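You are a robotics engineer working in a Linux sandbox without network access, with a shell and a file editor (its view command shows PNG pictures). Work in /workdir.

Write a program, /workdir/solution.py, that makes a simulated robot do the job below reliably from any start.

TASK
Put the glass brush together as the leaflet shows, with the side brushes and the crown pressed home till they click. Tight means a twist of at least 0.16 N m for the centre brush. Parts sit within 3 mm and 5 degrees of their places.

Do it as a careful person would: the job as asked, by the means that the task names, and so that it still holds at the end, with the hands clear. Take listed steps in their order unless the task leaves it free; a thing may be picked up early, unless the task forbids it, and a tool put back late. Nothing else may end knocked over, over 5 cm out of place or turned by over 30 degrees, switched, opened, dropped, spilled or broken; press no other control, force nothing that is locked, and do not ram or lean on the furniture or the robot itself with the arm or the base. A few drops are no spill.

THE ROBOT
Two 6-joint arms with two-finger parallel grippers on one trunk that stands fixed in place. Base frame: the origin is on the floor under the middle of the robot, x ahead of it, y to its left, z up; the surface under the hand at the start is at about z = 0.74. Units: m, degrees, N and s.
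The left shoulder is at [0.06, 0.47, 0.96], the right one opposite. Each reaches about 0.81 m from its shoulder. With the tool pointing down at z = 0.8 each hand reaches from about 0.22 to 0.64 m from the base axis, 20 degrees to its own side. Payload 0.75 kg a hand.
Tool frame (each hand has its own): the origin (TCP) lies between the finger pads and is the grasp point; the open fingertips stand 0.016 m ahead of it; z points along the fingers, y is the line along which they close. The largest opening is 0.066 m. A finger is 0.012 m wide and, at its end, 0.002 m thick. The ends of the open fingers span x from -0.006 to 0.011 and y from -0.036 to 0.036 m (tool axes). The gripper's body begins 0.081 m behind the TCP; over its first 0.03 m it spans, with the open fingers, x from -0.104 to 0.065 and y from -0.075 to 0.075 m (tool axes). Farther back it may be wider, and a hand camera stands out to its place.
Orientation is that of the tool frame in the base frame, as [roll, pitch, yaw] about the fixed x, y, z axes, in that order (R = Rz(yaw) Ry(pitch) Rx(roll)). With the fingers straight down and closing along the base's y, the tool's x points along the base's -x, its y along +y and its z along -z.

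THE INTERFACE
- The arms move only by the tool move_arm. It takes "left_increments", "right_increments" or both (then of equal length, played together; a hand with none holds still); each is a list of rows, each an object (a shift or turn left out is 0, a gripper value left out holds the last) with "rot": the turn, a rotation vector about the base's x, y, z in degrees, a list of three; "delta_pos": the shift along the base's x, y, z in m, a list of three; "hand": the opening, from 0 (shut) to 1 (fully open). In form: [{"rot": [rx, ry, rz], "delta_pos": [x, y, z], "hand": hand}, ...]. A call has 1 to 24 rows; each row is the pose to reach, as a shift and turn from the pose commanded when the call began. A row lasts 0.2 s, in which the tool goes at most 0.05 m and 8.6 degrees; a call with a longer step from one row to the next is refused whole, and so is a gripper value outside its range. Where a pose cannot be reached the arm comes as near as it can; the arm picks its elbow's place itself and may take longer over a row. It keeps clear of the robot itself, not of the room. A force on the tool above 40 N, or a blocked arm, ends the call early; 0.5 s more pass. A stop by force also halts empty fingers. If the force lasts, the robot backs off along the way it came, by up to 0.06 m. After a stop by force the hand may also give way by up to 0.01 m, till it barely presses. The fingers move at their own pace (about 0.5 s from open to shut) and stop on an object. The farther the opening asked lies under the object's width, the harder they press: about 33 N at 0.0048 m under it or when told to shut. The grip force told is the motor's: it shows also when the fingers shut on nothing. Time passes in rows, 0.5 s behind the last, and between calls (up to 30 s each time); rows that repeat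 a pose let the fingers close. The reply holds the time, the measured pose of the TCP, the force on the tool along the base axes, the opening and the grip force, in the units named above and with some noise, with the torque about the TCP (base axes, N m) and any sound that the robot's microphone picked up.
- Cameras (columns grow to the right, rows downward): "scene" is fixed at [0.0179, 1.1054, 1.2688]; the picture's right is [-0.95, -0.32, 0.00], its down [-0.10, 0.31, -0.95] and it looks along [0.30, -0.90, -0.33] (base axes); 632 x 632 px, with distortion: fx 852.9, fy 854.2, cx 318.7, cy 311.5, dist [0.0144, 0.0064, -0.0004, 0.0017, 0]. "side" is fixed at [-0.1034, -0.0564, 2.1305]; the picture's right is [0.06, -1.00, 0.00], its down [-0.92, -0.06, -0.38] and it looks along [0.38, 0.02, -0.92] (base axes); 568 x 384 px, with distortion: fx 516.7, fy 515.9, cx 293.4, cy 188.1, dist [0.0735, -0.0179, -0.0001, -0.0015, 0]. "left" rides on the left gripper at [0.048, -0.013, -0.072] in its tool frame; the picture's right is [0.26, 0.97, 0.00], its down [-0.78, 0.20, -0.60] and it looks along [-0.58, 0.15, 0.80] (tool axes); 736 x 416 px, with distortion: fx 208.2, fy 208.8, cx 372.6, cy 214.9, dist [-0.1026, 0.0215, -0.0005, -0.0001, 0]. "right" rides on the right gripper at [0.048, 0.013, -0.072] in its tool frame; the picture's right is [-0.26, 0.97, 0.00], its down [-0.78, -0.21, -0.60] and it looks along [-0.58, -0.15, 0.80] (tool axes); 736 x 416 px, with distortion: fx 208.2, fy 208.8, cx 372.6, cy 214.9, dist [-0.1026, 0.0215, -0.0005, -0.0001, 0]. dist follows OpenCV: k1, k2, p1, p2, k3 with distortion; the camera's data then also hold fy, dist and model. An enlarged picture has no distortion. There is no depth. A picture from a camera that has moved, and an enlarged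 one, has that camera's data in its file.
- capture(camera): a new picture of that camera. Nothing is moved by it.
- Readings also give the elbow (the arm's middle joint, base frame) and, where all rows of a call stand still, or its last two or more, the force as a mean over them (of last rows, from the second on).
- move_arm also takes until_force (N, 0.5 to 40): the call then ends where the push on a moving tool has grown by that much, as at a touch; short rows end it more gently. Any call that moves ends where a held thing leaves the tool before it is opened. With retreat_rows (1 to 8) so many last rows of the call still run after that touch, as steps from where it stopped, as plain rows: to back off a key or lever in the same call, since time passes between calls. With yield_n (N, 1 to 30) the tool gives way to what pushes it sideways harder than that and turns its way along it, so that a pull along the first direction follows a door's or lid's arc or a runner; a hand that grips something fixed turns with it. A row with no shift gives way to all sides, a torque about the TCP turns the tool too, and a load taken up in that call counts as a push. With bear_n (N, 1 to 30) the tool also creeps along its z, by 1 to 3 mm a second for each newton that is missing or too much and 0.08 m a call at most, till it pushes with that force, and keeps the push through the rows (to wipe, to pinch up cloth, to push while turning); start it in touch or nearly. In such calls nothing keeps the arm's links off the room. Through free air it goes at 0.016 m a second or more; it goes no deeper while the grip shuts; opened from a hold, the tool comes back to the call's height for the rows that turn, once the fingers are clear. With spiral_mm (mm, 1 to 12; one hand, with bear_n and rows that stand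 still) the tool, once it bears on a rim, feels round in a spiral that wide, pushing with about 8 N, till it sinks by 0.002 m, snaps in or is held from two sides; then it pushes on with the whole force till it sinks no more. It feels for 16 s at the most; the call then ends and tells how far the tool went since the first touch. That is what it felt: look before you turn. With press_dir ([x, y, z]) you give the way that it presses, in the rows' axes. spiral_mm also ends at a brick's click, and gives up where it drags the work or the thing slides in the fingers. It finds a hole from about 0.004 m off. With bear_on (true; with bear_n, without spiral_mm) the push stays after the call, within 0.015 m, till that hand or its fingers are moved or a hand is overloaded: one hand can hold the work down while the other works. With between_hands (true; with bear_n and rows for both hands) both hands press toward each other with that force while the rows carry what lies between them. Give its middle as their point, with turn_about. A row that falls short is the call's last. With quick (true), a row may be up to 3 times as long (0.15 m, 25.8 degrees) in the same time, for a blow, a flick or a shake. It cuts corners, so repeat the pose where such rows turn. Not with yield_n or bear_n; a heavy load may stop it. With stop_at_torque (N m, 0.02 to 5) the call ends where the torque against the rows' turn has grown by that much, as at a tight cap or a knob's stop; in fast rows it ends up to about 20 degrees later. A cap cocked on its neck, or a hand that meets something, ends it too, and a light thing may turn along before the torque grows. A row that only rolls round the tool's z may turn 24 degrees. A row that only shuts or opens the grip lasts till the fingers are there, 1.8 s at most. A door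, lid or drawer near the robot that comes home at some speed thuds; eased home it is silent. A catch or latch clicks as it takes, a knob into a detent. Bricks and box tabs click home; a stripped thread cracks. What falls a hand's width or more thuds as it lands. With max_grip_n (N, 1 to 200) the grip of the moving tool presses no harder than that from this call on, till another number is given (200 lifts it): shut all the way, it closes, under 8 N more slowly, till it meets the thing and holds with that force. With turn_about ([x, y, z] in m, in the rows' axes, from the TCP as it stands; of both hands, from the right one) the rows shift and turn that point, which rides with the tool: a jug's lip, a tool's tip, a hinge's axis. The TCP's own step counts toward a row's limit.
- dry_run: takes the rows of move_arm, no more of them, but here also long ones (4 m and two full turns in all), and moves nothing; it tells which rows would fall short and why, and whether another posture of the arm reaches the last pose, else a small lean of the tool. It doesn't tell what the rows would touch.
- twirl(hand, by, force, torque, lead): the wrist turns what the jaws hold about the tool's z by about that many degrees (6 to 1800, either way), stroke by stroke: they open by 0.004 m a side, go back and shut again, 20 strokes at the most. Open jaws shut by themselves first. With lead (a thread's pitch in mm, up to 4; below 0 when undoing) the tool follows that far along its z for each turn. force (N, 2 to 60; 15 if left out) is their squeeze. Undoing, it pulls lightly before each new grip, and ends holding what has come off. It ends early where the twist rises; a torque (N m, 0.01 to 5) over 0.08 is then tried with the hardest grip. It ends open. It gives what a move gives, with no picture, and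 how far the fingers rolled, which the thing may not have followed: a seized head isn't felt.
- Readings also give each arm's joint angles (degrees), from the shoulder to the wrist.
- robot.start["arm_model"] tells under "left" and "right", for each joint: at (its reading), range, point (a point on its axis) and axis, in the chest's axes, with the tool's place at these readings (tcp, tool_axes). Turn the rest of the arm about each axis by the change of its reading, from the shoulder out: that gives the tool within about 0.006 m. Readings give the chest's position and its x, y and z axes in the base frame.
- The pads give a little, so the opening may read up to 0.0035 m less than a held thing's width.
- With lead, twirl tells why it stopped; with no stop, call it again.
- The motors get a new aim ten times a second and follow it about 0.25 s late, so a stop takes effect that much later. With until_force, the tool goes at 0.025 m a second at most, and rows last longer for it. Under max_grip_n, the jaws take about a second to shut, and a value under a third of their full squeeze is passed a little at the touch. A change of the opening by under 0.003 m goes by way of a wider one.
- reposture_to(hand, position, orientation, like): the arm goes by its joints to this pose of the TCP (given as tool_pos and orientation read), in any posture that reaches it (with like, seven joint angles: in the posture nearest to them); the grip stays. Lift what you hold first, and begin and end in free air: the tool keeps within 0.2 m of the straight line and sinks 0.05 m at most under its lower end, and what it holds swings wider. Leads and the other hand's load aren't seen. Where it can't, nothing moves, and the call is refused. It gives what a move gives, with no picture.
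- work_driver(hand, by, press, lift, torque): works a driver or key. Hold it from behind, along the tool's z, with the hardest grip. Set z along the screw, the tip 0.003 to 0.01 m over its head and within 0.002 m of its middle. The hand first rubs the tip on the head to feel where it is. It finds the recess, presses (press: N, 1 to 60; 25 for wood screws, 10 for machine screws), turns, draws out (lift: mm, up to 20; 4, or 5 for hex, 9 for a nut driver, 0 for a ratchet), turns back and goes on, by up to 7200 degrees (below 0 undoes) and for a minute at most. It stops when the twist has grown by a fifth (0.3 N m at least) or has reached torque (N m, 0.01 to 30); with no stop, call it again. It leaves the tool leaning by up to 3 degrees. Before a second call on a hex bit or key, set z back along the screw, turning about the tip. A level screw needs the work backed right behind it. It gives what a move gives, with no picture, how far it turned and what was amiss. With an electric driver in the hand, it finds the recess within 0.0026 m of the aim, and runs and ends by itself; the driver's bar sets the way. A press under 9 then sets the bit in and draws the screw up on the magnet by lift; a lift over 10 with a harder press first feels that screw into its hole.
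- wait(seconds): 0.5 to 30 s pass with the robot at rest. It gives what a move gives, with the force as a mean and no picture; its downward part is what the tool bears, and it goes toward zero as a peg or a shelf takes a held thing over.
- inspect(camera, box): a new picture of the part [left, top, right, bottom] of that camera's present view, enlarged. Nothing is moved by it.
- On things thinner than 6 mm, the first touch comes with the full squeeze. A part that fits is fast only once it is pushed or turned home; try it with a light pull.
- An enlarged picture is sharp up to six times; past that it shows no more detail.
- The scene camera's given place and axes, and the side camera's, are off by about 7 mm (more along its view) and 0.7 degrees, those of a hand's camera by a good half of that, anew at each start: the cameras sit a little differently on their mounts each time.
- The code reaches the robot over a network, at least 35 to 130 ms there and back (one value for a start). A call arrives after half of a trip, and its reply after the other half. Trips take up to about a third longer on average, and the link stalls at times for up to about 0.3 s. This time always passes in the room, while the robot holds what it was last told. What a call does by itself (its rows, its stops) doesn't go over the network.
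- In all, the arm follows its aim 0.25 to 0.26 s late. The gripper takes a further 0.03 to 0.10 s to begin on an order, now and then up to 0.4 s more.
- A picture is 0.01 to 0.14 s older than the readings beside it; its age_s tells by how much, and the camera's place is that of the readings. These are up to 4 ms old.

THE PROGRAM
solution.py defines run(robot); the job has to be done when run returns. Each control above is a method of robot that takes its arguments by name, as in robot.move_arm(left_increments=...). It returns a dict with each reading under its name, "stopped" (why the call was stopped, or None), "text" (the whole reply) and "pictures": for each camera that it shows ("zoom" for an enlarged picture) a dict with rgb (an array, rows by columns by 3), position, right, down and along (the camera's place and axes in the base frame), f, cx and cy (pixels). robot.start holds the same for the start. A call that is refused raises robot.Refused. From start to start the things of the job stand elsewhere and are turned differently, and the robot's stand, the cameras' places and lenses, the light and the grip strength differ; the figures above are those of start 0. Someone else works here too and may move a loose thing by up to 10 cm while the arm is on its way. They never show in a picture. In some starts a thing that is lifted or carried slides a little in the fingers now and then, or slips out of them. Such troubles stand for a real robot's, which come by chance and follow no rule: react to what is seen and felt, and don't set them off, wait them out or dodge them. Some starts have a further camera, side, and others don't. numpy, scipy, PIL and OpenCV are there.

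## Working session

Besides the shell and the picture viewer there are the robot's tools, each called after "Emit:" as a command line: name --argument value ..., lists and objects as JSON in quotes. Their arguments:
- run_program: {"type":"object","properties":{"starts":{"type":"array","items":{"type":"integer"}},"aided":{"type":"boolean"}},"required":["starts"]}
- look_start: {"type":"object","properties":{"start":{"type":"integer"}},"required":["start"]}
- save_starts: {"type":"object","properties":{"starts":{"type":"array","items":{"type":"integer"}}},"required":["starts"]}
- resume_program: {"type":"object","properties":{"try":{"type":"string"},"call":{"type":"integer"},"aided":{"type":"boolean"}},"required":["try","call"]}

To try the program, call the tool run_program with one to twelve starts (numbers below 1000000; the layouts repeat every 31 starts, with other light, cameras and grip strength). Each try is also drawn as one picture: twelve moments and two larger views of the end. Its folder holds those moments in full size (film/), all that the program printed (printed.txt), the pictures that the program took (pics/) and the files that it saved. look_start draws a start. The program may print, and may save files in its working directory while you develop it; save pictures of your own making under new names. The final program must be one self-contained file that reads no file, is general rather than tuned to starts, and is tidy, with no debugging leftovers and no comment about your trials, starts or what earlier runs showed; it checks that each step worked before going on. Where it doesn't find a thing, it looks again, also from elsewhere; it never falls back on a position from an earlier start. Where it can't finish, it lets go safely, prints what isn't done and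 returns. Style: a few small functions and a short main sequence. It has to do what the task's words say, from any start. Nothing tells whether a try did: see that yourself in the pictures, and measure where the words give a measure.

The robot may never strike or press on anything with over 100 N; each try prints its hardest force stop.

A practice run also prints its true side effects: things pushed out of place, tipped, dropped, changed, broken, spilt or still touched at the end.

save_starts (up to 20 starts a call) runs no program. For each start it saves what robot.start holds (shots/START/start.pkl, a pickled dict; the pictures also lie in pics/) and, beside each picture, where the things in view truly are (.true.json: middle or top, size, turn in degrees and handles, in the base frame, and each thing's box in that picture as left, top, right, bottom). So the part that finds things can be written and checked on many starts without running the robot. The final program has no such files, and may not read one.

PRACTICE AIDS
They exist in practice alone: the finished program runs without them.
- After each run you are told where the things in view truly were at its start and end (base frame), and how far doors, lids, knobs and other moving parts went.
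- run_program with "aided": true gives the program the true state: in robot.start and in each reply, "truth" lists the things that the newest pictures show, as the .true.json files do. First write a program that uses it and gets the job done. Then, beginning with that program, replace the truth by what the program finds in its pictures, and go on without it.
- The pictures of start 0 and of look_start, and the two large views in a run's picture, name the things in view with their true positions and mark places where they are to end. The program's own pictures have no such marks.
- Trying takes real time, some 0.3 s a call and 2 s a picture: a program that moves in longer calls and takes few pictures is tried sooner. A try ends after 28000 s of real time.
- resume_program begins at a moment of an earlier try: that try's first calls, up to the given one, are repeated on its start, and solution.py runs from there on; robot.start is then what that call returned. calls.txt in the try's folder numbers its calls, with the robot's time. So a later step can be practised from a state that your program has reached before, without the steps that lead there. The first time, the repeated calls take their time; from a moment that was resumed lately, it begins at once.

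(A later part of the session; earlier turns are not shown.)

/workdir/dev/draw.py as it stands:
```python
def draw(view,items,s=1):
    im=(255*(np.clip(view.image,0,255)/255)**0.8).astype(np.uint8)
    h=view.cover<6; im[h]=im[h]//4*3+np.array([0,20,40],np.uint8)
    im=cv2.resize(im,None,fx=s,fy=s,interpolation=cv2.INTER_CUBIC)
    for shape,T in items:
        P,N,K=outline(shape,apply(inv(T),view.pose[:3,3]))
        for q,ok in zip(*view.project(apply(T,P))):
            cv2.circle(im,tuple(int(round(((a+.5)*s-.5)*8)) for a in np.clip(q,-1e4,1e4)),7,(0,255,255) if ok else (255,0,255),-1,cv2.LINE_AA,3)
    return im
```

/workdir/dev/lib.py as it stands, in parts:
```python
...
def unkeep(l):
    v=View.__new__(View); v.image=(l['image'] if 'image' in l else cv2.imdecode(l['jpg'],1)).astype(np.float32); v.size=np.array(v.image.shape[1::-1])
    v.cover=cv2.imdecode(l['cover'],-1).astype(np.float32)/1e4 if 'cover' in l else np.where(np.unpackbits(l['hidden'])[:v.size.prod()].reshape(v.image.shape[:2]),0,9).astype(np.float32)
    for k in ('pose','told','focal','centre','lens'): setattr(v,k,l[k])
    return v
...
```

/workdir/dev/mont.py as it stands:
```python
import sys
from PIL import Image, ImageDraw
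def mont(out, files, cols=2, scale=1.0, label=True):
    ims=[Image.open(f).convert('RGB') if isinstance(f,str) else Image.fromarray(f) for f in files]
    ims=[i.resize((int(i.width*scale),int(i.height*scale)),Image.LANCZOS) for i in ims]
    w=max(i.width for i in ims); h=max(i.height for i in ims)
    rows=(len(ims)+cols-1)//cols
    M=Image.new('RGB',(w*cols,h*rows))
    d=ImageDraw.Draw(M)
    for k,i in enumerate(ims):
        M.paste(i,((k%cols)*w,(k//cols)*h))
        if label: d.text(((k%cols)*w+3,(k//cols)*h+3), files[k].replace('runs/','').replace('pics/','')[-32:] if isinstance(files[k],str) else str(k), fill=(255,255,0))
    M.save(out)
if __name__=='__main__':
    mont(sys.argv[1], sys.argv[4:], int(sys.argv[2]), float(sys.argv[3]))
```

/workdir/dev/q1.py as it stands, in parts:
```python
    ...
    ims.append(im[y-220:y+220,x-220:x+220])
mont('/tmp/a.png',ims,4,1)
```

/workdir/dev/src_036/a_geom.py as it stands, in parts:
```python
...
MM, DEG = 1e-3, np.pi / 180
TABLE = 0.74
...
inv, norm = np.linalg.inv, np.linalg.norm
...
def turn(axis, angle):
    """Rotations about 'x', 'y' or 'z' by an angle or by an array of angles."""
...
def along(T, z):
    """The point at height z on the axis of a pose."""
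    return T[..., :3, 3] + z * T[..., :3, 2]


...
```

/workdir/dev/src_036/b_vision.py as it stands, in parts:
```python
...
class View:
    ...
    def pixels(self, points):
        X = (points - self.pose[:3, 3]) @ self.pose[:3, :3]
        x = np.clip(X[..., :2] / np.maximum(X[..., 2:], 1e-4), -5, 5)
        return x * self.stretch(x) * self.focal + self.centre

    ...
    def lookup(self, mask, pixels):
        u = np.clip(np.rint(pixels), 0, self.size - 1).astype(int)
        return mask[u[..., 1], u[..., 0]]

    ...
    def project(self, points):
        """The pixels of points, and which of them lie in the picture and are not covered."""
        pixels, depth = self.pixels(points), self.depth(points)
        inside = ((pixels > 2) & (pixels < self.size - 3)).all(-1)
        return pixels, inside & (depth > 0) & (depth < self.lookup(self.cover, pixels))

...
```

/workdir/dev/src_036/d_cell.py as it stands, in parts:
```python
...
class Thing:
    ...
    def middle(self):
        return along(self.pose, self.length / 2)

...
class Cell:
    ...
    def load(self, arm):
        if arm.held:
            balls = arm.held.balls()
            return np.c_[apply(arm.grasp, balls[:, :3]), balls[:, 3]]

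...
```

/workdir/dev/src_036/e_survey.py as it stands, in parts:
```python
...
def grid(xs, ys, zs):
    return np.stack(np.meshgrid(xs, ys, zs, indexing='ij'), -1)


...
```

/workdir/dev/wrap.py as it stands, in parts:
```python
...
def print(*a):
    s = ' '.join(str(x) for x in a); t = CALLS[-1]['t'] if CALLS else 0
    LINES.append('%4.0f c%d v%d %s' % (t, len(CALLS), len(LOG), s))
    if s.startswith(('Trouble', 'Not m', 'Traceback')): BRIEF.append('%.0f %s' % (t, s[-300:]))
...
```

```bash
cd /workdir; cat src/c_arm.py; sed -n 1,200p src/a_geom.py | grep -n -A45 "SHAPES\b" | head -90
```

```text
# ---------------------------------------------------------------- the arms

UPPER_ARM, FOREARM, HAND = np.array([0.06, 0.3]), 0.3, 0.1997
LIMITS = np.array([[-120, -85, 24, -160, 14, -165], [120, 64, 160, 160, 118, 165]]) * DEG
SHOULDER = np.array([0, 1, 0, 0, 0, 0])
OPEN = 66 * MM


def chain(q):
    """The shoulder's, the elbow's and the tool's frames at joint angles q, from the shoulder."""
    shoulder = turn('z', q[..., 0]) @ turn('y', q[..., 1])
    elbow = shoulder @ shift(UPPER_ARM[0], 0, UPPER_ARM[1]) @ turn('y', q[..., 2])
    wrist = elbow @ shift(z=FOREARM) @ turn('z', q[..., 3]) @ turn('y', q[..., 4]) @ turn('z', q[..., 5])
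    return shoulder, elbow, wrist @ shift(z=HAND)


def joints(T):
    """The joint angles for tool poses given from the shoulder, with elbow up and wrist bent forward."""
    x, y, z = np.moveaxis(along(T, -HAND), -1, 0)
    upper, crank = norm(UPPER_ARM), np.arctan2(*UPPER_ARM)
    bend = np.arccos(np.clip((x * x + y * y + z * z - upper ** 2 - FOREARM ** 2) / (2 * upper * FOREARM), -1, 1))
    lift = np.arctan2(np.hypot(x, y), z) - np.arctan2(FOREARM * np.sin(bend), upper + FOREARM * np.cos(bend))
    R = turn('y', -lift - bend) @ turn('z', -np.arctan2(y, x)) @ T
    return np.stack([np.arctan2(y, x), lift - crank, bend + crank, np.arctan2(R[..., 1, 2], R[..., 0, 2]),
                     np.arccos(np.clip(R[..., 2, 2], -1, 1)), np.arctan2(R[..., 2, 1], -R[..., 2, 0])], -1)


def leeway(q):
    """How far the joints are from their nearest limit."""
    return np.minimum(q - LIMITS[0], LIMITS[1] - q).min(-1)


def lead(q, lean):
    """How far the command must lead the joints against their friction and their sag."""
    reach = norm(along(chain(q)[2], -0.12)[:2])
    friction = np.array([0.12, 2.1 * reach, 0.25, 0.08, 0.08, 0.08])
    return (lean * friction - np.array([0, 3.25 * reach, 0.55, 0, 0, 0])) * DEG


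def spaced(a, b):
    """Joint angles from a (left out) to b, so close together that one row can take each step."""
    b = a + (b - a + np.pi) % (2 * np.pi) - np.pi
    step = untwist(inv(chain(a)[2]) @ chain(b)[2])
    stops = np.linspace(a, b, 2 + int(max(norm(step[:3]) / 0.045, norm(step[3:]) / (8.2 * DEG))))
    return [b] if len(stops) == 2 else [q for pair in zip(stops, stops[1:]) for q in spaced(*pair)]


def finger_balls(gap):
    """Balls (x, y, z, radius) that cover the two fingers, in the tool's frame."""
    balls = []
    for side, z in itertools.product((-1, 1), (14.5, 8, 1, -7, -16, -26, -37, -49, -63)):
        k = min((16 - z) / 63, 1)
        r = 1.3 + 9 * k
        y = side * (gap / MM / 2 + 5 * k + r)
        balls += [(x, y, z, r) for x in np.linspace(r - 4 - 26 * k, 8 + 19 * k - r, 3)]
    return np.array(balls) * MM


def finger_pieces(balls):
    """The fingers' balls, which come first, in groups that span one piece of a finger each."""
    return [finger[k:k + 6] for finger in np.split(balls[:54], 2) for k in range(0, 24, 3)]


PALM_BALLS = np.array([(x, y, -88, 17) for x in (-13, 13) for y in range(-60, 61, 20)]
                      + [(58, -8, -81, 19), (58, 8, -81, 19), (35, 0, -90, 16), (-48, 0, -112, 25), (-88, 0, -117, 32),
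                         (0, -22, -120, 30), (0, 22, -120, 30), (0, 0, -160, 38), (0, 0, -200, 40)]) * MM


class Arm:
    """One arm: its calibrated kinematics, its state and its plain motions."""

    def __init__(self, robot, side, reading):
        self.robot, self.side, self.reading = robot, side, reading
        chest = shift(*np.round(robot.start['chest position'], 3))
        self.shoulder = chest @ shift(0.06, 0.47 if side == 'left' else -0.47)
        self.camera = View(robot.start['pictures'][side])
        self.told_eye = inv(self.told_tool) @ self.camera.told
        self.adjust(np.zeros(18))
        self.gap, self.clicked = OPEN, False
        self.camera.hide(finger_pieces(np.column_stack(self.balls(self.q))))
        self.held = self.grasp = self.width = self.mounts = None
        self.aim = self.still()

    def adjust(self, errors):
        """Takes on the errors of the joints' zeros, of the arm's mount and of the camera's mount."""
        self.zeros = errors[:6]
        self.mount, self.eye = self.shoulder @ twist(errors[6:12]), self.told_eye @ twist(errors[12:])

    def read(self, name):
        return np.array(self.reading[f'{self.side}_{name}'])

    @property
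    def told_tool(self):
        return pose(Rotation.from_euler('xyz', self.read('orientation') * DEG).as_matrix(), self.read('tool_pos'))

    @property
    def q(self):
        return joints(inv(self.shoulder) @ self.told_tool)

    def tool(self, q=None):
        return self.mount @ chain((self.q if q is None else q) + self.zeros)[2]

    def solve(self, T):
        return joints(inv(self.mount) @ T) - self.zeros

    def camera_pose(self, told):
        return self.tool(joints(inv(self.shoulder) @ told @ inv(self.told_eye))) @ self.eye

    def balls(self, q, gap=None, load=None):
        """Balls that cover the arm, its hand and a load: their middles at joint angles q, and radii."""
        shoulder, elbow, tool = (self.mount @ T for T in chain(q + self.zeros))
        groups = [(tool, finger_balls(self.gap if gap is None else gap)), (tool, PALM_BALLS),
                  (elbow, np.array([(0, 0, z, 0.04) for z in np.linspace(0, 0.25, 6)])),
                  (shoulder, np.array([(0, 0, z, 0.05) for z in np.linspace(0.2, 0.3, 3)]))]
        groups += [(tool, load)] * (load is not None)
        return np.concatenate([apply(T, b[:, :3]) for T, b in groups], -2), np.concatenate([b[:, 3] for _, b in groups])

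    def still(self):
        """The command that holds the arm where it stands."""
        return self.q + lead(self.q, 0)

    def play(self, aims, stops):
        """One call of the robot, with a row for each of these commanded joint angles."""
        start = chain(self.aim)[2]
        rows = [dict(delta_pos=(T - start)[:3, 3].tolist(), rot=(untwist(T @ inv(start))[3:] / DEG).tolist(),
                     hand=self.gap / OPEN) for T in chain(np.array(aims))[2]]
        self.reading.update(self.robot.move_arm(**{f'{self.side}_increments': rows}, **stops))
        self.aim = self.still() if self.reading['stopped'] else aims[-1]
        TRACE(self, 'move_arm', dict(rows=rows, **stops))
        self.clicked |= bool(re.search('heard:.*(snap|click)', self.reading['text']))
        if self.held:
            self.held.pose = self.tool() @ self.grasp

    def command(self, aims, rest=0, **stops):
        """Plays commanded joint angles in as many calls as it takes; tells why it stopped."""
        dense = [self.aim]
        for aim in aims:
            dense += spaced(dense[-1], aim)
        dense = dense[1:] + dense[-1:] * rest
        for k in range(0, len(dense), 24):
            self.play(dense[k:k + 24], stops)
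            if self.reading['stopped']:
                return self.reading['stopped']

    def drive(self, path, learn=0.7, bear=False, **stops):
        """Takes the joints along a path, leading each against its friction; tells if an asked stop came.

        With bear the shoulder also leans on the tool with a few newtons, and keeps doing so.
        """
        aims, lean = [], bear * SHOULDER
        for last, q in zip([self.q, *path], path):
            lean = np.clip(lean + (q - last) / (0.08 * DEG), -1, 1)
            aims.append(q + lead(q, lean + bear * SHOULDER))
        stopped = self.command(aims + aims[-1:] * 2 + [aims[-1] if bear else path[-1] + lead(path[-1], 0)], **stops)
        if stopped and not stops:
            raise Trouble(f'the {self.side} arm was stopped: {stopped}')
        if not stopped:
            self.aim = self.aim + learn * (abs(lean) > 0.9) * np.clip(self.q - path[-1], -DEG, DEG)
        return stopped

    def glide(self, goal, tries=1, pace=12 * MM, learn=0.7):
        """Takes the tool straight to a pose and corrects it there."""
        for k in range(tries):
            start = self.tool()
            way = untwist(inv(start) @ goal)
            size = max(norm(way[:3]), 0.15 * norm(way[3:]))
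            if k and size < 1 * MM:
                break
            steps = np.linspace(0, 1, 2 + int(size / pace))[1:]
            self.drive(self.solve(np.array([start @ twist(s * way) for s in steps])), learn)

    def twisting(self):
        """How hard the wrist turns the tool clockwise."""
        return -self.read('moment') @ self.tool()[:3, 2]

    def holds(self):
        return self.read('width') > max(0.5 * self.width, 4 * MM)

    def ease(self):
        """Stops pressing on whatever the tool touches."""
        self.command([self.still()], rest=1)

    def grip(self, gap):
        """Sets the fingers' opening and returns the opening that they came to."""
        self.gap = min(gap, OPEN)
        self.command([self.aim], rest=2)
        return float(self.read('width'))
97:SHAPES = {
98-    'base': [solid('black', 10.5, 19.2, 85), solid('black', 19.2, 22.6, 85, 75)]
99-    + [solid(colour, 22.6, 40, 13, xy=xy) for colour, xy in zip(SOCKET_COLOURS, SOCKETS)],
100-    'centre brush': [solid('grey', 0, 20, 12), solid('grey', 20, 140, 8), solid('green', 37, 128.5, 26.4, rough=0.7),
101-                     solid('grey', 140, 162, 14.5, rough=0.5), solid('grey', 162, 174, 4.8)],
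102-    'crown': [solid('yellow', 0, 14, 15), solid('yellow', 14, 19.5, 15, 13),
103-              solid('yellow', 19.5, 31.5, 12, 19, rough=0.7), solid('yellow', 31.5, 37, 19, 8, rough=0.7)],
104-    'red brush': side_brush('red'),
105-    'blue brush': side_brush('blue'),
106-    'guide ring': [solid('orange', 0, 12, 63, bore=53)]
107-    + [solid('orange', 0, 12, 10.2, xy=xy, bore=5) for xy in SOCKETS],
108-}
109-
110-# The leaflet's order: the part, its seat on the base, how far above it the part engages, and if it clicks.
111-Step = namedtuple('Step', 'name seat entry clicks')
112-SCREWED_HOME, PITCH = 30.3 * MM, 1.5 * MM
113-TIGHT_PEAK, TIGHT_MEAN = 0.37, 0.27  # N m as read: the twist that is asked, the wrist's friction and a margin
114-STEPS = [Step('centre brush', np.array([0, 0, 35]) * MM, 11 * MM, False),
115-         Step('crown', np.array([0, 0, 192.3]) * MM, 12 * MM, True),
116-         *[Step(f'{SOCKET_COLOURS[k]} brush', np.array([*SOCKETS[k], 24]) * MM, 16 * MM, True) for k in (0, 2, 1, 3)],
117-         Step('guide ring', np.array([0, 0, 162]) * MM, 20 * MM, False)]
```

```bash
cd /workdir; python3 - <<'E'
import glob,re,collections
D=collections.defaultdict(list)
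for f in sorted(glob.glob('runs/0[23]*/lines.txt')):
    last=None
    for l in open(f):
        m=re.search(r' take (\w+ ?\w*) (left|right) (\d+) (True|False)',l)
        if m: last=(m[1].split()[-1] if m[1].startswith(('red','blue')) else m[1],m[4])
        if ' pass ' in l and last: last=(last[0],'pass')
        m=re.search(r'grip t\d+ \[(.*?)\].* w([\d.]+)',l)
        if m and last: D[last].append((float(m[2]),f.split('/')[1],m[1]))
for k,v in D.items():
    v.sort(); print(k,len(v),' '.join('%.1f'%x[0] for x in v))
print([x for x in D[('brush','False')] if x[0]>45.5 or x[0]<43])
E
grep -l "snag\|in the way" runs/03*/lines.txt runs/02*/lines.txt; ls shots | wc -l; ls shots | tr '\n' ' '
```

```text
('centre brush', 'True') 53 28.3 28.4 28.5 28.5 28.5 28.5 28.6 28.6 28.6 28.6 28.6 28.6 28.6 28.6 28.6 28.6 28.6 28.6 28.6 28.6 28.6 28.6 28.6 28.7 28.7 28.7 28.7 28.7 28.7 28.7 28.8 28.8 28.8 28.8 28.8 28.8 28.8 28.8 28.8 28.8 28.8 28.8 28.8 28.8 28.8 28.9 28.9 28.9 28.9 28.9 28.9 28.9 29.0
('crown', 'True') 66 28.8 28.8 29.0 29.4 29.4 29.4 29.5 29.6 29.7 29.7 29.8 29.8 29.8 29.9 29.9 29.9 30.0 30.0 30.0 30.0 30.0 30.0 30.0 30.0 30.1 30.1 30.1 30.2 30.2 30.2 30.2 30.3 30.4 30.4 30.4 30.4 30.4 30.4 30.4 30.4 30.6 30.6 30.6 30.7 30.7 30.7 30.8 30.8 30.8 30.8 30.9 30.9 30.9 30.9 31.0 31.0 31.0 31.0 31.0 31.0 31.1 31.2 31.2 31.3 31.3 31.4
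('brush', 'True') 152 16.2 16.2 16.3 16.3 16.3 16.3 16.3 16.3 16.3 16.3 16.3 16.3 16.3 16.3 16.3 16.3 16.3 16.4 16.4 16.4 16.4 16.4 16.4 16.4 16.4 16.4 16.4 16.4 16.4 16.4 16.4 16.4 16.4 16.5 16.5 16.5 16.5 16.5 16.5 16.5 16.5 16.5 16.5 16.5 16.5 16.5 16.5 16.5 16.5 16.5 16.5 16.5 16.5 16.5 16.5 16.5 16.5 16.5 16.5 16.5 16.5 16.5 16.5 16.5 16.5 16.5 16.5 16.5 16.5 16.5 16.5 16.5 16.5 16.5 16.5 16.5 16.5 16.5 16.5 16.5 16.5 16.5 16.5 16.5 16.5 16.5 16.5 16.5 16.5 16.5 16.5 16.5 16.6 16.6 16.6 16.6 16.6 16.6 16.6 16.6 16.6 16.6 16.6 16.6 16.6 16.6 16.6 16.6 16.6 16.6 16.6 16.6 16.6 16.6 16.6 16.6 16.6 16.6 16.6 16.6 16.6 16.6 16.6 16.6 16.6 16.6 16.6 16.6 16.6 16.6 16.6 16.6 16.6 16.6 16.6 16.7 16.7 16.7 16.7 16.7 16.7 16.7 16.7 16.7 16.7 16.7 16.7 16.8 16.8 16.8 16.8 16.8
('brush', 'False') 77 43.8 43.8 43.8 43.9 43.9 43.9 43.9 43.9 43.9 43.9 43.9 44.0 44.0 44.0 44.0 44.0 44.0 44.0 44.0 44.0 44.0 44.0 44.0 44.0 44.0 44.1 44.1 44.1 44.1 44.1 44.1 44.1 44.1 44.1 44.1 44.2 44.2 44.2 44.2 44.2 44.2 44.2 44.2 44.3 44.3 44.3 44.3 44.3 44.4 44.4 44.4 44.4 44.4 44.4 44.4 44.4 44.5 44.5 44.5 44.5 44.5 44.5 44.5 44.5 44.5 44.5 44.5 44.5 44.6 44.6 44.6 44.6 44.6 44.8 44.8 45.0 46.2
('brush', 'pass') 76 16.1 16.1 16.1 16.2 16.2 16.2 16.3 16.3 16.4 16.4 16.4 16.4 16.4 16.4 16.4 16.5 16.5 16.5 16.5 16.5 16.5 16.5 16.5 16.5 16.5 16.5 16.5 16.5 16.5 16.5 16.5 16.5 16.5 16.5 16.5 16.5 16.5 16.5 16.5 16.5 16.5 16.5 16.5 16.5 16.5 16.5 16.5 16.6 16.6 16.6 16.6 16.6 16.6 16.6 16.6 16.6 16.6 16.6 16.6 16.6 16.6 16.6 16.6 16.6 16.6 16.6 16.6 16.7 16.7 16.7 16.7 16.7 16.7 16.7 16.7 16.8
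('guide ring', 'True') 57 8.8 8.8 8.8 8.8 8.8 8.8 8.8 8.8 8.8 8.8 8.9 8.9 8.9 8.9 8.9 8.9 8.9 9.0 9.0 9.0 9.0 9.0 9.0 9.0 9.0 9.0 9.0 9.0 9.1 9.1 9.1 9.2 9.2 9.5 9.9 9.9 9.9 9.9 9.9 9.9 9.9 9.9 9.9 9.9 10.0 10.0 10.0 10.0 10.0 10.0 10.1 10.1 10.1 10.1 10.1 10.1 10.2
('centre brush', 'False') 7 52.2 52.2 52.2 52.3 52.6 52.8 52.9
('centre brush', 'pass') 5 28.6 28.6 28.7 28.8 28.9
[(46.2, '035_start42', ' 3.9 -2.6  5.1')]
runs/035_start42/lines.txt
runs/035_start65/lines.txt
runs/035_start73/lines.txt
16
0 1 10 11 12 13 14 15 2 3 4 5 6 7 8 9 
```

```bash
cd /workdir; cat dev/lib.py; grep -n -A12 "def SEEN\|def KEEP\|def SHOWN\|def SAVE" src/a_geom.py dev/*.py | head -90; python3 - <<'E'
import json,glob
f=sorted(glob.glob('shots/0/pics/*.true.json'))[0]
for t in json.load(open(f)) if isinstance(json.load(open(f)),list) else json.load(open(f)).values():
    print(t)
E
cat dev/build.sh dev/final.sh
```

```text
import glob,os
exec(''.join(open(f).read() for f in sorted(glob.glob('/workdir/src/*.py'))))
np.set_printoptions(precision=2,suppress=True,linewidth=170)
import pickle,sys,time
from mont import mont
exec(open('/workdir/dev/draw.py').read())
exec(open('/workdir/dev/debug.py').read())
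np.set_printoptions(precision=2,suppress=True,linewidth=170)
def unkeep(l):
    v=View.__new__(View); v.image=(l['image'] if 'image' in l else cv2.imdecode(l['jpg'],1)).astype(np.float32); v.size=np.array(v.image.shape[1::-1])
    v.cover=cv2.imdecode(l['cover'],-1).astype(np.float32)/1e4 if 'cover' in l else np.where(np.unpackbits(l['hidden'])[:v.size.prod()].reshape(v.image.shape[:2]),0,9).astype(np.float32)
    for k in ('pose','told','focal','centre','lens'): setattr(v,k,l[k])
    return v
import json
def truth(s):
    seen={}
    for f in glob.glob(f'/workdir/shots/{s}/**/*.true.json',recursive=True):
        j=json.load(open(f))
        for t in (j if isinstance(j,list) else j['things']): seen[(t['name'],tuple(t['centre']))]=t
    return list(seen.values())
class Fake:
    def __init__(s,n): s.start=pickle.load(open(f'/workdir/shots/{n}/start.pkl','rb'))
def restore(run,k,start=None):
    S=pickle.load(open(f'/workdir/runs/{run}/states.pkl','rb'))[k]
    n=int(run.split('start')[1])%31
    cell=Cell(Fake(n if os.path.exists(f'/workdir/shots/{n}') else 0))
    for a,d in zip(cell.arms,S['arms']): a.__dict__.update(d)
    cell.base=Thing('base',*S['base']); cell.loose=[Thing(n,p) for n,p in S['loose']]; cell.leaflet=S['leaflet']; cell.leaflet_width=0.48; cell.floor=LOW
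    return cell
dev/debug.py:9:def SAVE():
dev/debug.py-10-    pickle.dump(LOG, open('log.pkl', 'wb'))
dev/debug.py-11-def truth_of(robot, name, reply=None):
dev/debug.py-12-    return [t for t in (reply or robot.start).get('truth', []) if t['name'] == name]
dev/debug.py-13-def keep(view, tag, **kw):
dev/debug.py-14-    LOG.append(dict(tag=tag, image=np.clip(view.image, 0, 255).astype(np.uint8), cover=cv2.imencode('.png', np.clip(view.cover * 1e4, 0, 65000).astype(np.uint16))[1], pose=view.pose, told=view.told, focal=view.focal, centre=view.centre, lens=view.lens, **kw))
dev/debug.py-15-CALLS = []
dev/debug.py-16-def TRACE(arm, control, options):
dev/debug.py-17-    r = arm.reading
dev/debug.py-18-    CALLS.append(dict(side=arm.side, control=control, options=options, t=r['t'], q=arm.q, aim=arm.aim.copy(), force=arm.read('force'), moment=arm.read('moment'),
dev/debug.py-19-        width=arm.read('width'), grip=arm.read('gripper_force'), stopped=r['stopped'], text=r['text'], tool=arm.tool()))
dev/debug.py:20:def SAVE():
dev/debug.py-21-    pickle.dump(LOG, open('log.pkl', 'wb')); pickle.dump(CALLS, open('calls.pkl', 'wb'))
dev/debug.py-22-def extra(arm):
dev/debug.py-23-    import re
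dev/debug.py-24-    return ' | '.join(l for l in arm.reading['text'].split('\n') if not re.match(r'\s*(left_|right_|chest|t:)', l) and l.strip() and 'joints allow' not in l)[:300]
dev/debug.py-25-def cached(cell, path):
dev/debug.py-26-    c = pickle.load(open(path, 'rb'))
dev/debug.py-27-    for arm, e, x in zip(cell.arms, np.split(c['err'], 2), c['eyes']):
dev/debug.py-28-        arm.told_eye = x; arm.adjust(e)
dev/debug.py-29-    return c
dev/debug.py-30-def truth_pose(t):
dev/debug.py-31-    T = pose(position=t['centre']) @ turn('z', t['yaw'] * DEG)
dev/debug.py-32-    return T
dev/debug.py:33:def SEEN(thing, views, fit):
dev/debug.py-34-    d = untwist(inv(thing.pose) @ fit.pose)
dev/debug.py-35-    print(' see', thing.name[:6], len(views), 'mid', (along(fit.pose, thing.length / 2) - thing.middle()) / MM, 'rot', d[3:] / DEG, 's%.2f n%d' % (fit.score, fit.count))
dev/debug.py-36-    for v in views:
dev/debug.py-37-        if not hasattr(v, 'kept'): v.kept = len(LOG); keep(v, thing.name, items=[], call=len(CALLS))
dev/debug.py-38-        LOG[v.kept]['items'].append((thing.name, fit.pose))
dev/debug.py-39-def STATE(arm, tag, goal=None):
dev/debug.py-40-    e = (arm.tool() - goal)[:3, 3] / MM if goal is not None else arm.tool()[:3, 3] / MM
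dev/debug.py-41-    print(' ', tag, 't%.0f' % arm.reading['t'], e, 'F', arm.read('force'), 'w%.1f' % (arm.read('width') / MM), extra(arm))
dev/debug.py:42:def KEEP(views):
dev/debug.py-43-    for v in views:
dev/debug.py-44-        if not hasattr(v, 'kept'): v.kept = len(LOG); keep(v, 'wide', items=[], call=len(CALLS))
dev/debug.py:45:def SEEN(thing, views, fit):
dev/debug.py-46-    d = untwist(inv(thing.pose) @ fit.pose)
dev/debug.py-47-    print(' see', thing.name[:6], len(views), 'mid', (along(fit.pose, thing.length / 2) - thing.middle()) / MM, 'rot', d[3:] / DEG, 's%.2f n%d' % (fit.score, fit.count))
dev/debug.py-48-    for v in views:
dev/debug.py-49-        if not hasattr(v, 'kept'): v.kept = len(LOG); keep(v, thing.name, items=[], call=len(CALLS))
dev/debug.py-50-        LOG[v.kept]['items'].append((thing.shape, fit.pose))
dev/debug.py-51-def extra(arm):
dev/debug.py-52-    import re
dev/debug.py-53-    return ' | '.join(l for l in arm.reading['text'].split('\n') if not re.match(r'\s*(left_|right_|chest|t:|stops so far)', l) and l.strip() and 'joints allow' not in l)[:200]
dev/debug.py-54-def keep(view, tag, **kw):
dev/debug.py-55-    LOG.append(dict(tag=tag, jpg=cv2.imencode('.jpg', np.clip(view.image, 0, 255).astype(np.uint8), [cv2.IMWRITE_JPEG_QUALITY, 97, cv2.IMWRITE_JPEG_SAMPLING_FACTOR, cv2.IMWRITE_JPEG_SAMPLING_FACTOR_444])[1], cover=cv2.imencode('.png', np.clip(view.cover * 1e4, 0, 65000).astype(np.uint16))[1], pose=view.pose, told=view.told, focal=view.focal, centre=view.centre, lens=view.lens, **kw))
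dev/debug.py:56:def SHOWN(thing, views, fit):
dev/debug.py-57-    for v in views:
dev/debug.py-58-        if not hasattr(v, 'kept'): v.kept = len(LOG); keep(v, thing.name, items=[], call=len(CALLS))
dev/debug.py-59-        LOG[v.kept]['items'].append((thing.shape, fit.pose))
0.0
[{'name': 'brush base', 'centre': [0.444, -0.076, 0.763], 'size': [0.17, 0.17, 0.046], 'yaw': -86.0, 'tilt': 0, 'foot_top_z': [0.74, 0.786], 'box': [146, 55, 256, 169]}, {'name': 'guide ring', 'centre': [0.478, -0.444, 0.754], 'size': [0.126, 0.126, 0.012], 'yaw': 84.0, 'tilt': 0, 'foot_top_z': [0.747, 0.76], 'box': [-103, 19, 8, 118]}, {'name': 'centre brush', 'centre': [0.563, -0.223, 0.827], 'size': [0.054, 0.054, 0.174], 'yaw': 56.0, 'tilt': 0, 'foot_top_z': [0.74, 0.914], 'box': [78, 152, 153, 179]}, {'name': 'crown brush', 'centre': [0.352, -0.223, 0.767], 'size': [0.038, 0.038, 0.038], 'yaw': 101.0, 'tilt': 0, 'foot_top_z': [0.748, 0.785], 'box': [-19, -41, 96, 35]}, {'name': 'side brush', 'centre': [0.363, 0.31, 0.819], 'size': [0.046, 0.046, 0.158], 'yaw': -31.0, 'tilt': 0, 'foot_top_z': [0.74, 0.898], 'box': [419, 115, 466, 160]}, {'name': 'side brush', 'centre': [0.526, 0.063, 0.819], 'size': [0.046, 0.046, 0.158], 'yaw': -153.0, 'tilt': 0, 'foot_top_z': [0.74, 0.898]}, {'name': 'side brush', 'centre': [0.341, 0.023, 0.763], 'size': [0.046, 0.046, 0.158], 'yaw': 79.0, 'tilt': 90, 'foot_top_z': [0.731, 0.794], 'box': [232, 0, 281, 118]}, {'name': 'side brush', 'centre': [0.411, 0.2, 0.771], 'size': [0.046, 0.046, 0.158], 'yaw': 98.0, 'tilt': 90, 'foot_top_z': [0.748, 0.794], 'box': [345, 87, 378, 183]}, {'name': 'side brush board', 'centre': [0.433, 0.185, 0.753], 'size': [0.18, 0.18, 0.026], 'yaw': -92.0, 'tilt': 0, 'foot_top_z': [0.74, 0.766], 'box': [297, 78, 414, 199]}, {'name': 'centre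 brush board', 'centre': [0.435, -0.34, 0.752], 'size': [0.25, 0.19, 0.024], 'yaw': -90.0, 'tilt': 0, 'foot_top_z': [0.74, 0.764], 'box': [-146, -80, 142, 146]}]
#!/bin/bash
cd /workdir; cat src/*.py dev/debug.py "$@" > solution.py; python3 -c "import ast;ast.parse(open('solution.py').read())"
#!/bin/bash
cd /workdir; cat src/*.py | grep -vE '^\s*(DEBUG|TRACE|SEEN|SHOWN|STATE|KEEP)\(' > solution.py
python3 - <<'P'
import ast, re, collections
s = open('solution.py').read(); t = ast.parse(s)
names = collections.Counter(re.findall(r'\w+', s))
for n in ast.walk(t):
    if isinstance(n, (ast.FunctionDef, ast.ClassDef)):
        if names[n.name] < 2 and n.name not in ('__init__', 'run'): print('unused', n.name)
    if isinstance(n, ast.FunctionDef):
        st = {x.id for x in ast.walk(n) if isinstance(x, ast.Name) and isinstance(x.ctx, ast.Store)} | {a.arg for a in n.args.args}
        ld = {x.id for x in ast.walk(n) if isinstance(x, ast.Name) and isinstance(x.ctx, ast.Load)}
        if st - ld - {'_', 'self'}: print('unused in', n.name, st - ld - {'_', 'self'})
    if isinstance(n, ast.Assign) and n in t.body:
        for x in ast.walk(n.targets[0]):
            if isinstance(x, ast.Name) and names[x.id] < 2: print('unused', x.id)
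    if isinstance(n, (ast.Import, ast.ImportFrom)):
        for a in n.names:
            if names[a.asname or a.name] < 2: print('unused', a.name)
print(len(s.split('\n')), 'lines; longest', max(map(len, s.split('\n'))))
P
```

```bash
cd /workdir; export PYTHONPATH=$PYTHONPATH:dev; cat > /tmp/p.py <<'E'
from lib import *
cases=[]
for f in sorted(glob.glob('runs/03[2-5]*/log.pkl')):
    try: L=pickle.load(open(f,'rb'))
    except Exception as e: continue
    for i,l in enumerate(L[:-2]):
        if l['tag'] in('red brush','blue brush') and l['items'] and 'jpg' in l:
            T=l['items'][-1][1]
            if abs(T[2,2])<0.8 and along(T,0.079)[2]<0.80:
                cases.append((f.split('/')[1],i,l,T))
print(len(cases))
pickle.dump(cases,open('/tmp/cases.pkl','wb'))
ims=[]
for run,i,l,T in cases[::max(1,len(cases)//24)][:24]:
    v=unkeep(l); m=along(T,0.079)
    g=grid(m[0]+np.arange(0.1,-0.1,-0.0007),m[1]+np.arange(0.1,-0.1,-0.0007),[0.766])[:,:,0]
    p=v.pixels(g).astype(np.float32)
    im=cv2.remap(v.image,p[...,0],p[...,1],cv2.INTER_LINEAR).clip(0,255).astype(np.uint8)[...,::-1].copy()
    cv2.putText(im,f'{run[-7:]} {i}',(2,12),0,0.45,(0,255,255),1); ims.append(im)
cv2.imwrite('/tmp/a.png',np.vstack([np.hstack(ims[i:i+6]) for i in range(0,24,6)]))
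E
python3 /tmp/p.py
```

```text
302
```

View /tmp/a.png

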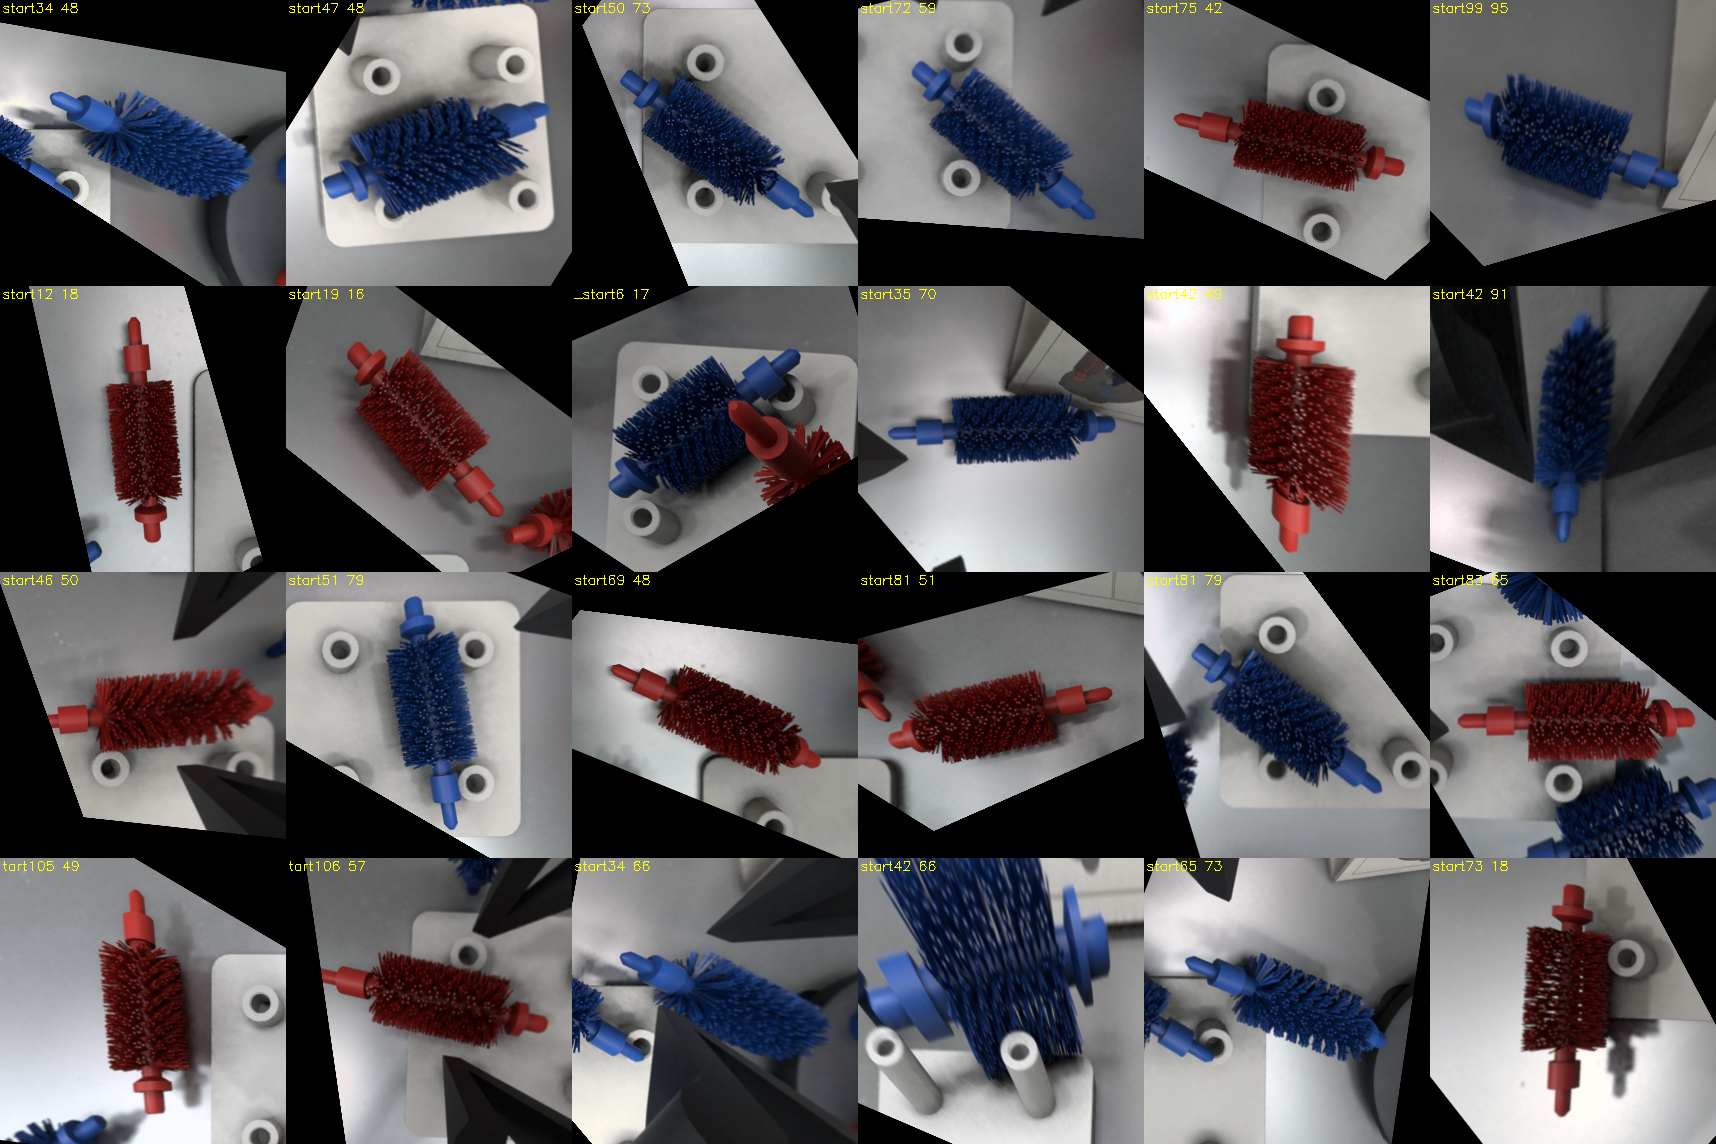

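```bash
cd /workdir; export PYTHONPATH=$PYTHONPATH:dev; cat > /tmp/p2.py <<'E'
from lib import *
PEG_TOP = TABLE + 26 * MM
def peg_map(view, middle):
    spots = grid(*[np.arange(-0.1, 0.1, 2 * MM)] * 2, [0]).reshape(-1, 3) + (*middle[:2], PEG_TOP)
    circle = turn('z', np.arange(0, 360, 22.5) * DEG)[:, :3, 0]
    rim, hole = (view.lookup(view.image, view.pixels(spots[:, None] + r * MM * circle)) + 10 for r in (10, 4.5))
    even = abs(np.log(rim / np.median(rim, (1, 2), keepdims=True))).max(2) < 0.1
    grey = hole.min(2) > 0.7 * hole.max(2)
    darker = np.log(rim.min(2) / hole.max(2))
    return spots, (even & grey & (darker > 0.12)).mean(1) * view.project(spots)[1]
cases=pickle.load(open('/tmp/cases.pkl','rb'))
ims=[];t=time.time(); off=int(sys.argv[1])
for run,i,l,T in cases[off::6][:48]:
    v=unkeep(l); m=along(T,0.079)
    g=grid(m[0]+np.arange(0.1,-0.1,-0.0009),m[1]+np.arange(0.1,-0.1,-0.0009),[0.766])[:,:,0]
    p=v.pixels(g).astype(np.float32)
    im=cv2.remap(v.image,p[...,0],p[...,1],cv2.INTER_LINEAR).clip(0,255).astype(np.uint8)[...,::-1].copy()
    spots,s=peg_map(v,m)
    while s.max()>0.45:
        k=s.argmax(); u=((m[:2]+0.1-spots[k,:2])/0.0009).astype(int)[::-1]
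        cv2.circle(im,tuple(map(int,u)),14,(0,255,0) if s[k]>0.6 else (0,128,255),1); cv2.putText(im,'%.2f'%s[k],(int(u[0])-14,int(u[1])+26),0,0.4,(255,0,255),1)
        s[norm(spots-spots[k],axis=1)<0.02]=0
    cv2.putText(im,f'{run[-7:]} {i}',(2,12),0,0.45,(0,255,255),1); ims.append(im)
print(time.time()-t)
cv2.imwrite('/tmp/a.png',np.vstack([np.hstack(ims[i:i+8]) for i in range(0,48,8)]))
E
python3 /tmp/p2.py 1
```

```text
4.458413600921631
```

View /tmp/a.png

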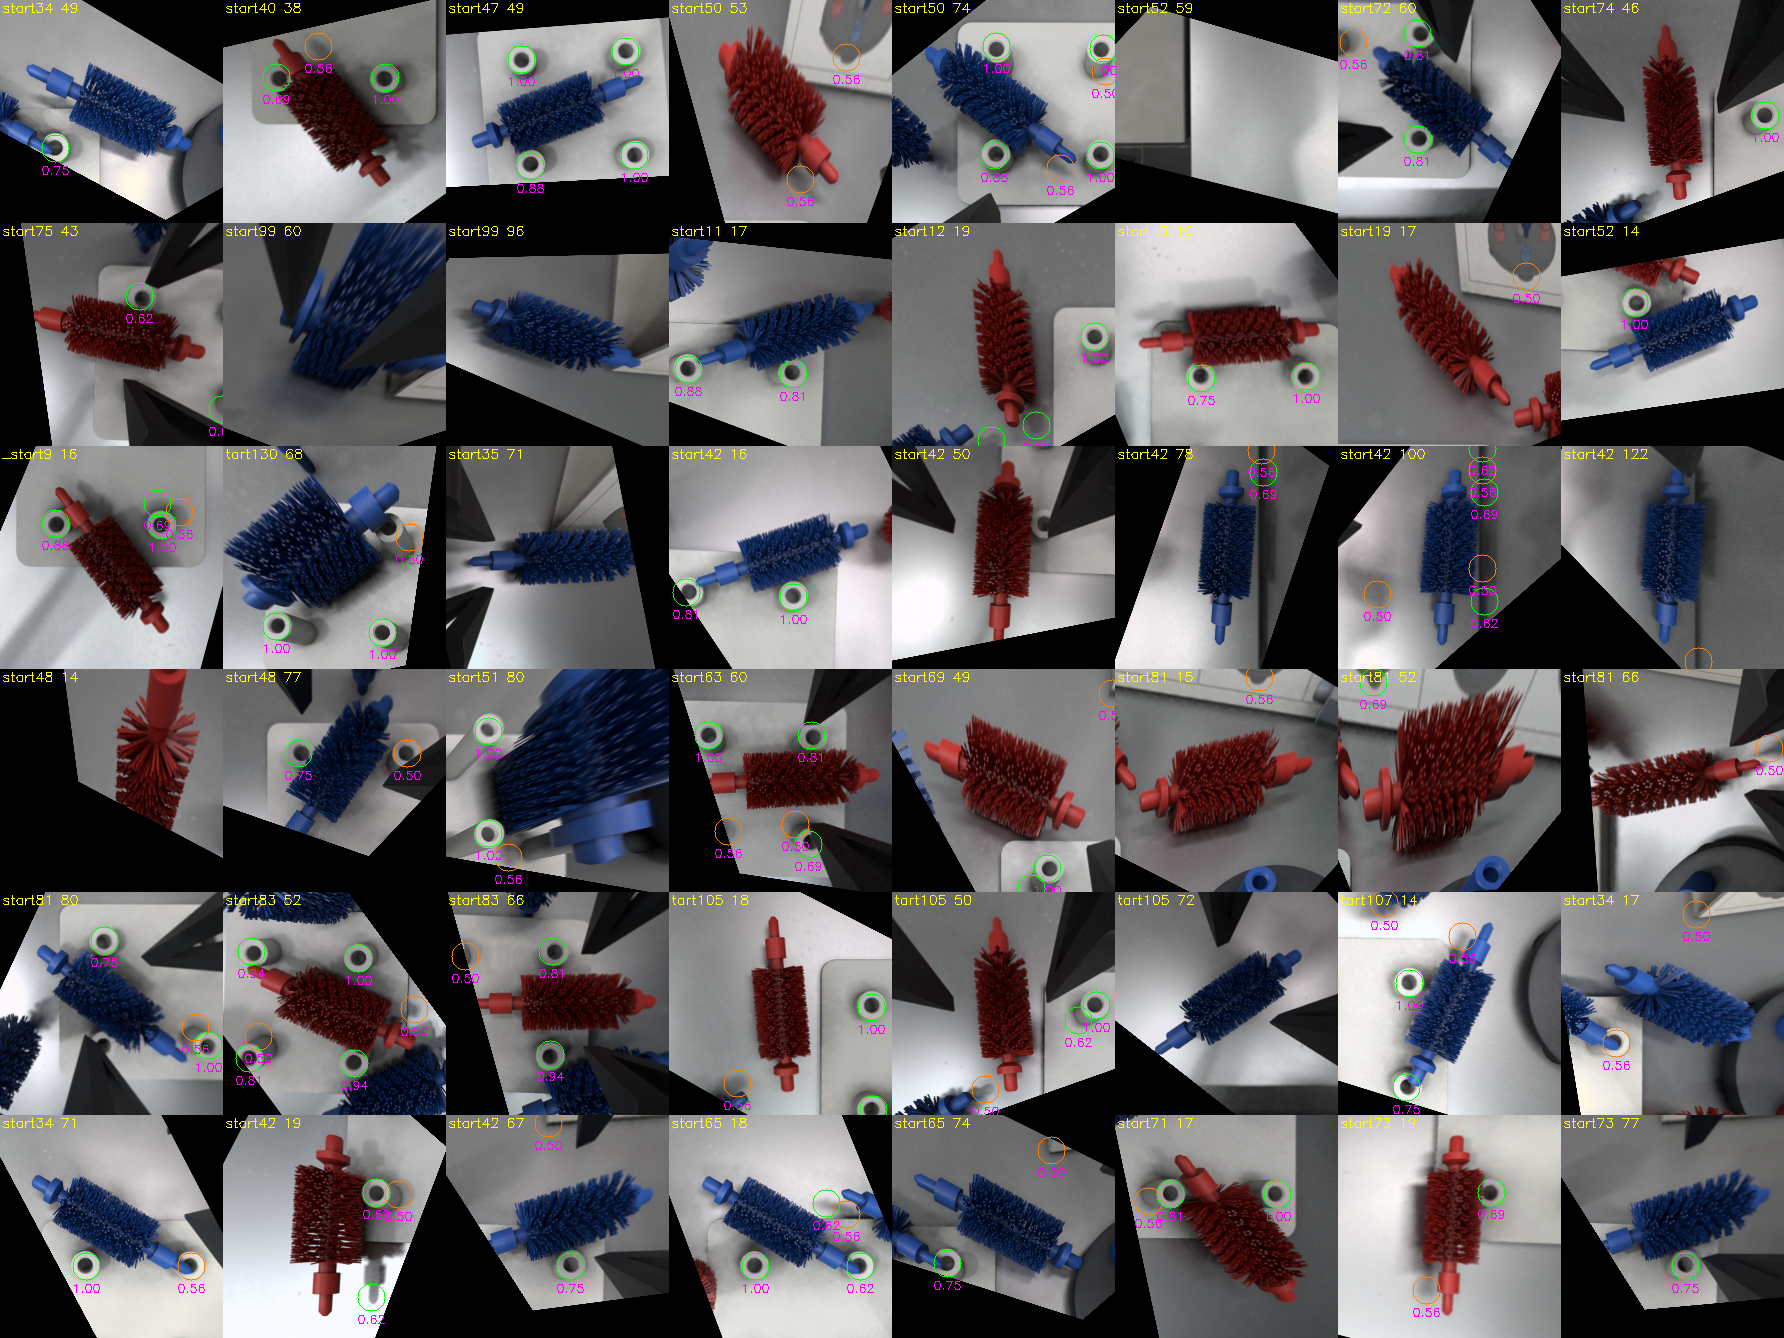

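```bash
cd /workdir; export PYTHONPATH=$PYTHONPATH:dev; sed -i 's/for r in (10, 4.5)/for r in (9.5, 5)/; s/darker > 0.12/darker > 0.24/' /tmp/p2.py; python3 /tmp/p2.py 1; sed -n 1,96p src/a_geom.py; cat dev/ed.py
```

```text
4.700401067733765
"""Put the glass brush together: centre brush, crown, red and blue side brushes, guide ring.

The arms first calibrate themselves on the brush base. Every part is then found by fitting its
outline to the hand cameras' pictures, taken and carried along a collision-free path, measured
in the hand, set in its place and checked there.
"""
import contextlib
import itertools
import re
from collections import namedtuple

import cv2
import numpy as np
from scipy.optimize import least_squares
from scipy.spatial.distance import cdist
from scipy.spatial.transform import Rotation

MM, DEG = 1e-3, np.pi / 180
TABLE = 0.74
UP = np.array([0.0, 0.0, 1.0])
inv, norm = np.linalg.inv, np.linalg.norm
random = np.random.default_rng(0)


class Trouble(Exception):
    """A step did not work out."""


# ---------------------------------------------------------------- geometry

def unit(v):
    return np.asarray(v, float) / (norm(v, axis=-1, keepdims=True) + 1e-12)


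def pose(rotation=np.eye(3), position=(0, 0, 0)):
    T = np.eye(4)
    T[:3, :3], T[:3, 3] = rotation, position
    return T


def shift(x=0.0, y=0.0, z=0.0):
    return pose(position=(x, y, z))


def turn(axis, angle):
    """Rotations about 'x', 'y' or 'z' by an angle or by an array of angles."""
    i, j = {'x': (1, 2), 'y': (2, 0), 'z': (0, 1)}[axis]
    T = np.zeros(np.shape(angle) + (4, 4)) + np.eye(4)
    T[..., i, i] = T[..., j, j] = np.cos(angle)
    T[..., j, i] = np.sin(angle)
    T[..., i, j] = -np.sin(angle)
    return T


def twist(x):
    return pose(Rotation.from_rotvec(x[3:]).as_matrix(), x[:3])


def untwist(T):
    return np.r_[T[:3, 3], Rotation.from_matrix(T[:3, :3]).as_rotvec()]


def apply(T, points):
    moved = np.atleast_2d(points) @ np.swapaxes(T[..., :3, :3], -1, -2) + T[..., None, :3, 3]
    return moved[..., 0, :] if np.ndim(points) == 1 else moved


def along(T, z):
    """The point at height z on the axis of a pose."""
    return T[..., :3, 3] + z * T[..., :3, 2]


def levelled(T):
    """The nearest pose that stands flat on the table."""
    return shift(*T[:2, 3], TABLE) @ turn('z', np.arctan2(T[1, 0], T[0, 0]))


def nearest(poses, T):
    return poses[norm(poses - T, axis=(1, 2)).argmin()]


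# ---------------------------------------------------------------- the parts' shapes

def solid(colour, z0, z1, r0, r1=None, xy=(0, 0), bore=0, rough=0.1):
    """A cone or tube along z, given in mm; rough is how ragged its outline is."""
    return colour, np.array([*xy, z0, z1, r0, r0 if r1 is None else r1, bore, rough]) * MM


def side_brush(colour):
    return [solid(colour, 0, 1.5, 4.3, 5.8), solid(colour, 1.5, 16, 5.8), solid(colour, 16, 21, 11.3),
            solid(colour, 21, 26, 11.3, 6), solid(colour, 26, 120, 6), solid(colour, 33, 110, 22.5, rough=0.7),
            solid(colour, 120, 138, 9), solid(colour, 138, 153, 4.5), solid(colour, 153, 158, 4.5, 2)]


SOCKETS = [(58 * np.cos(a), 58 * np.sin(a)) for a in np.arange(4) * np.pi / 2]
SOCKET_COLOURS = ['red', 'blue', 'red', 'blue']
def sub(f,a,b):
    f='/workdir/src/'+f; s=open(f).read(); assert s.count(a)==1,(f,a,s.count(a))
    open(f,'w').write(s.replace(a,b))
def cut(f,a,b,new):
    f='/workdir/src/'+f; s=open(f).read(); i=s.index(a); j=s.index(b,i) if b else len(s); open(f,'w').write(s[:i]+new+s[j:])
```

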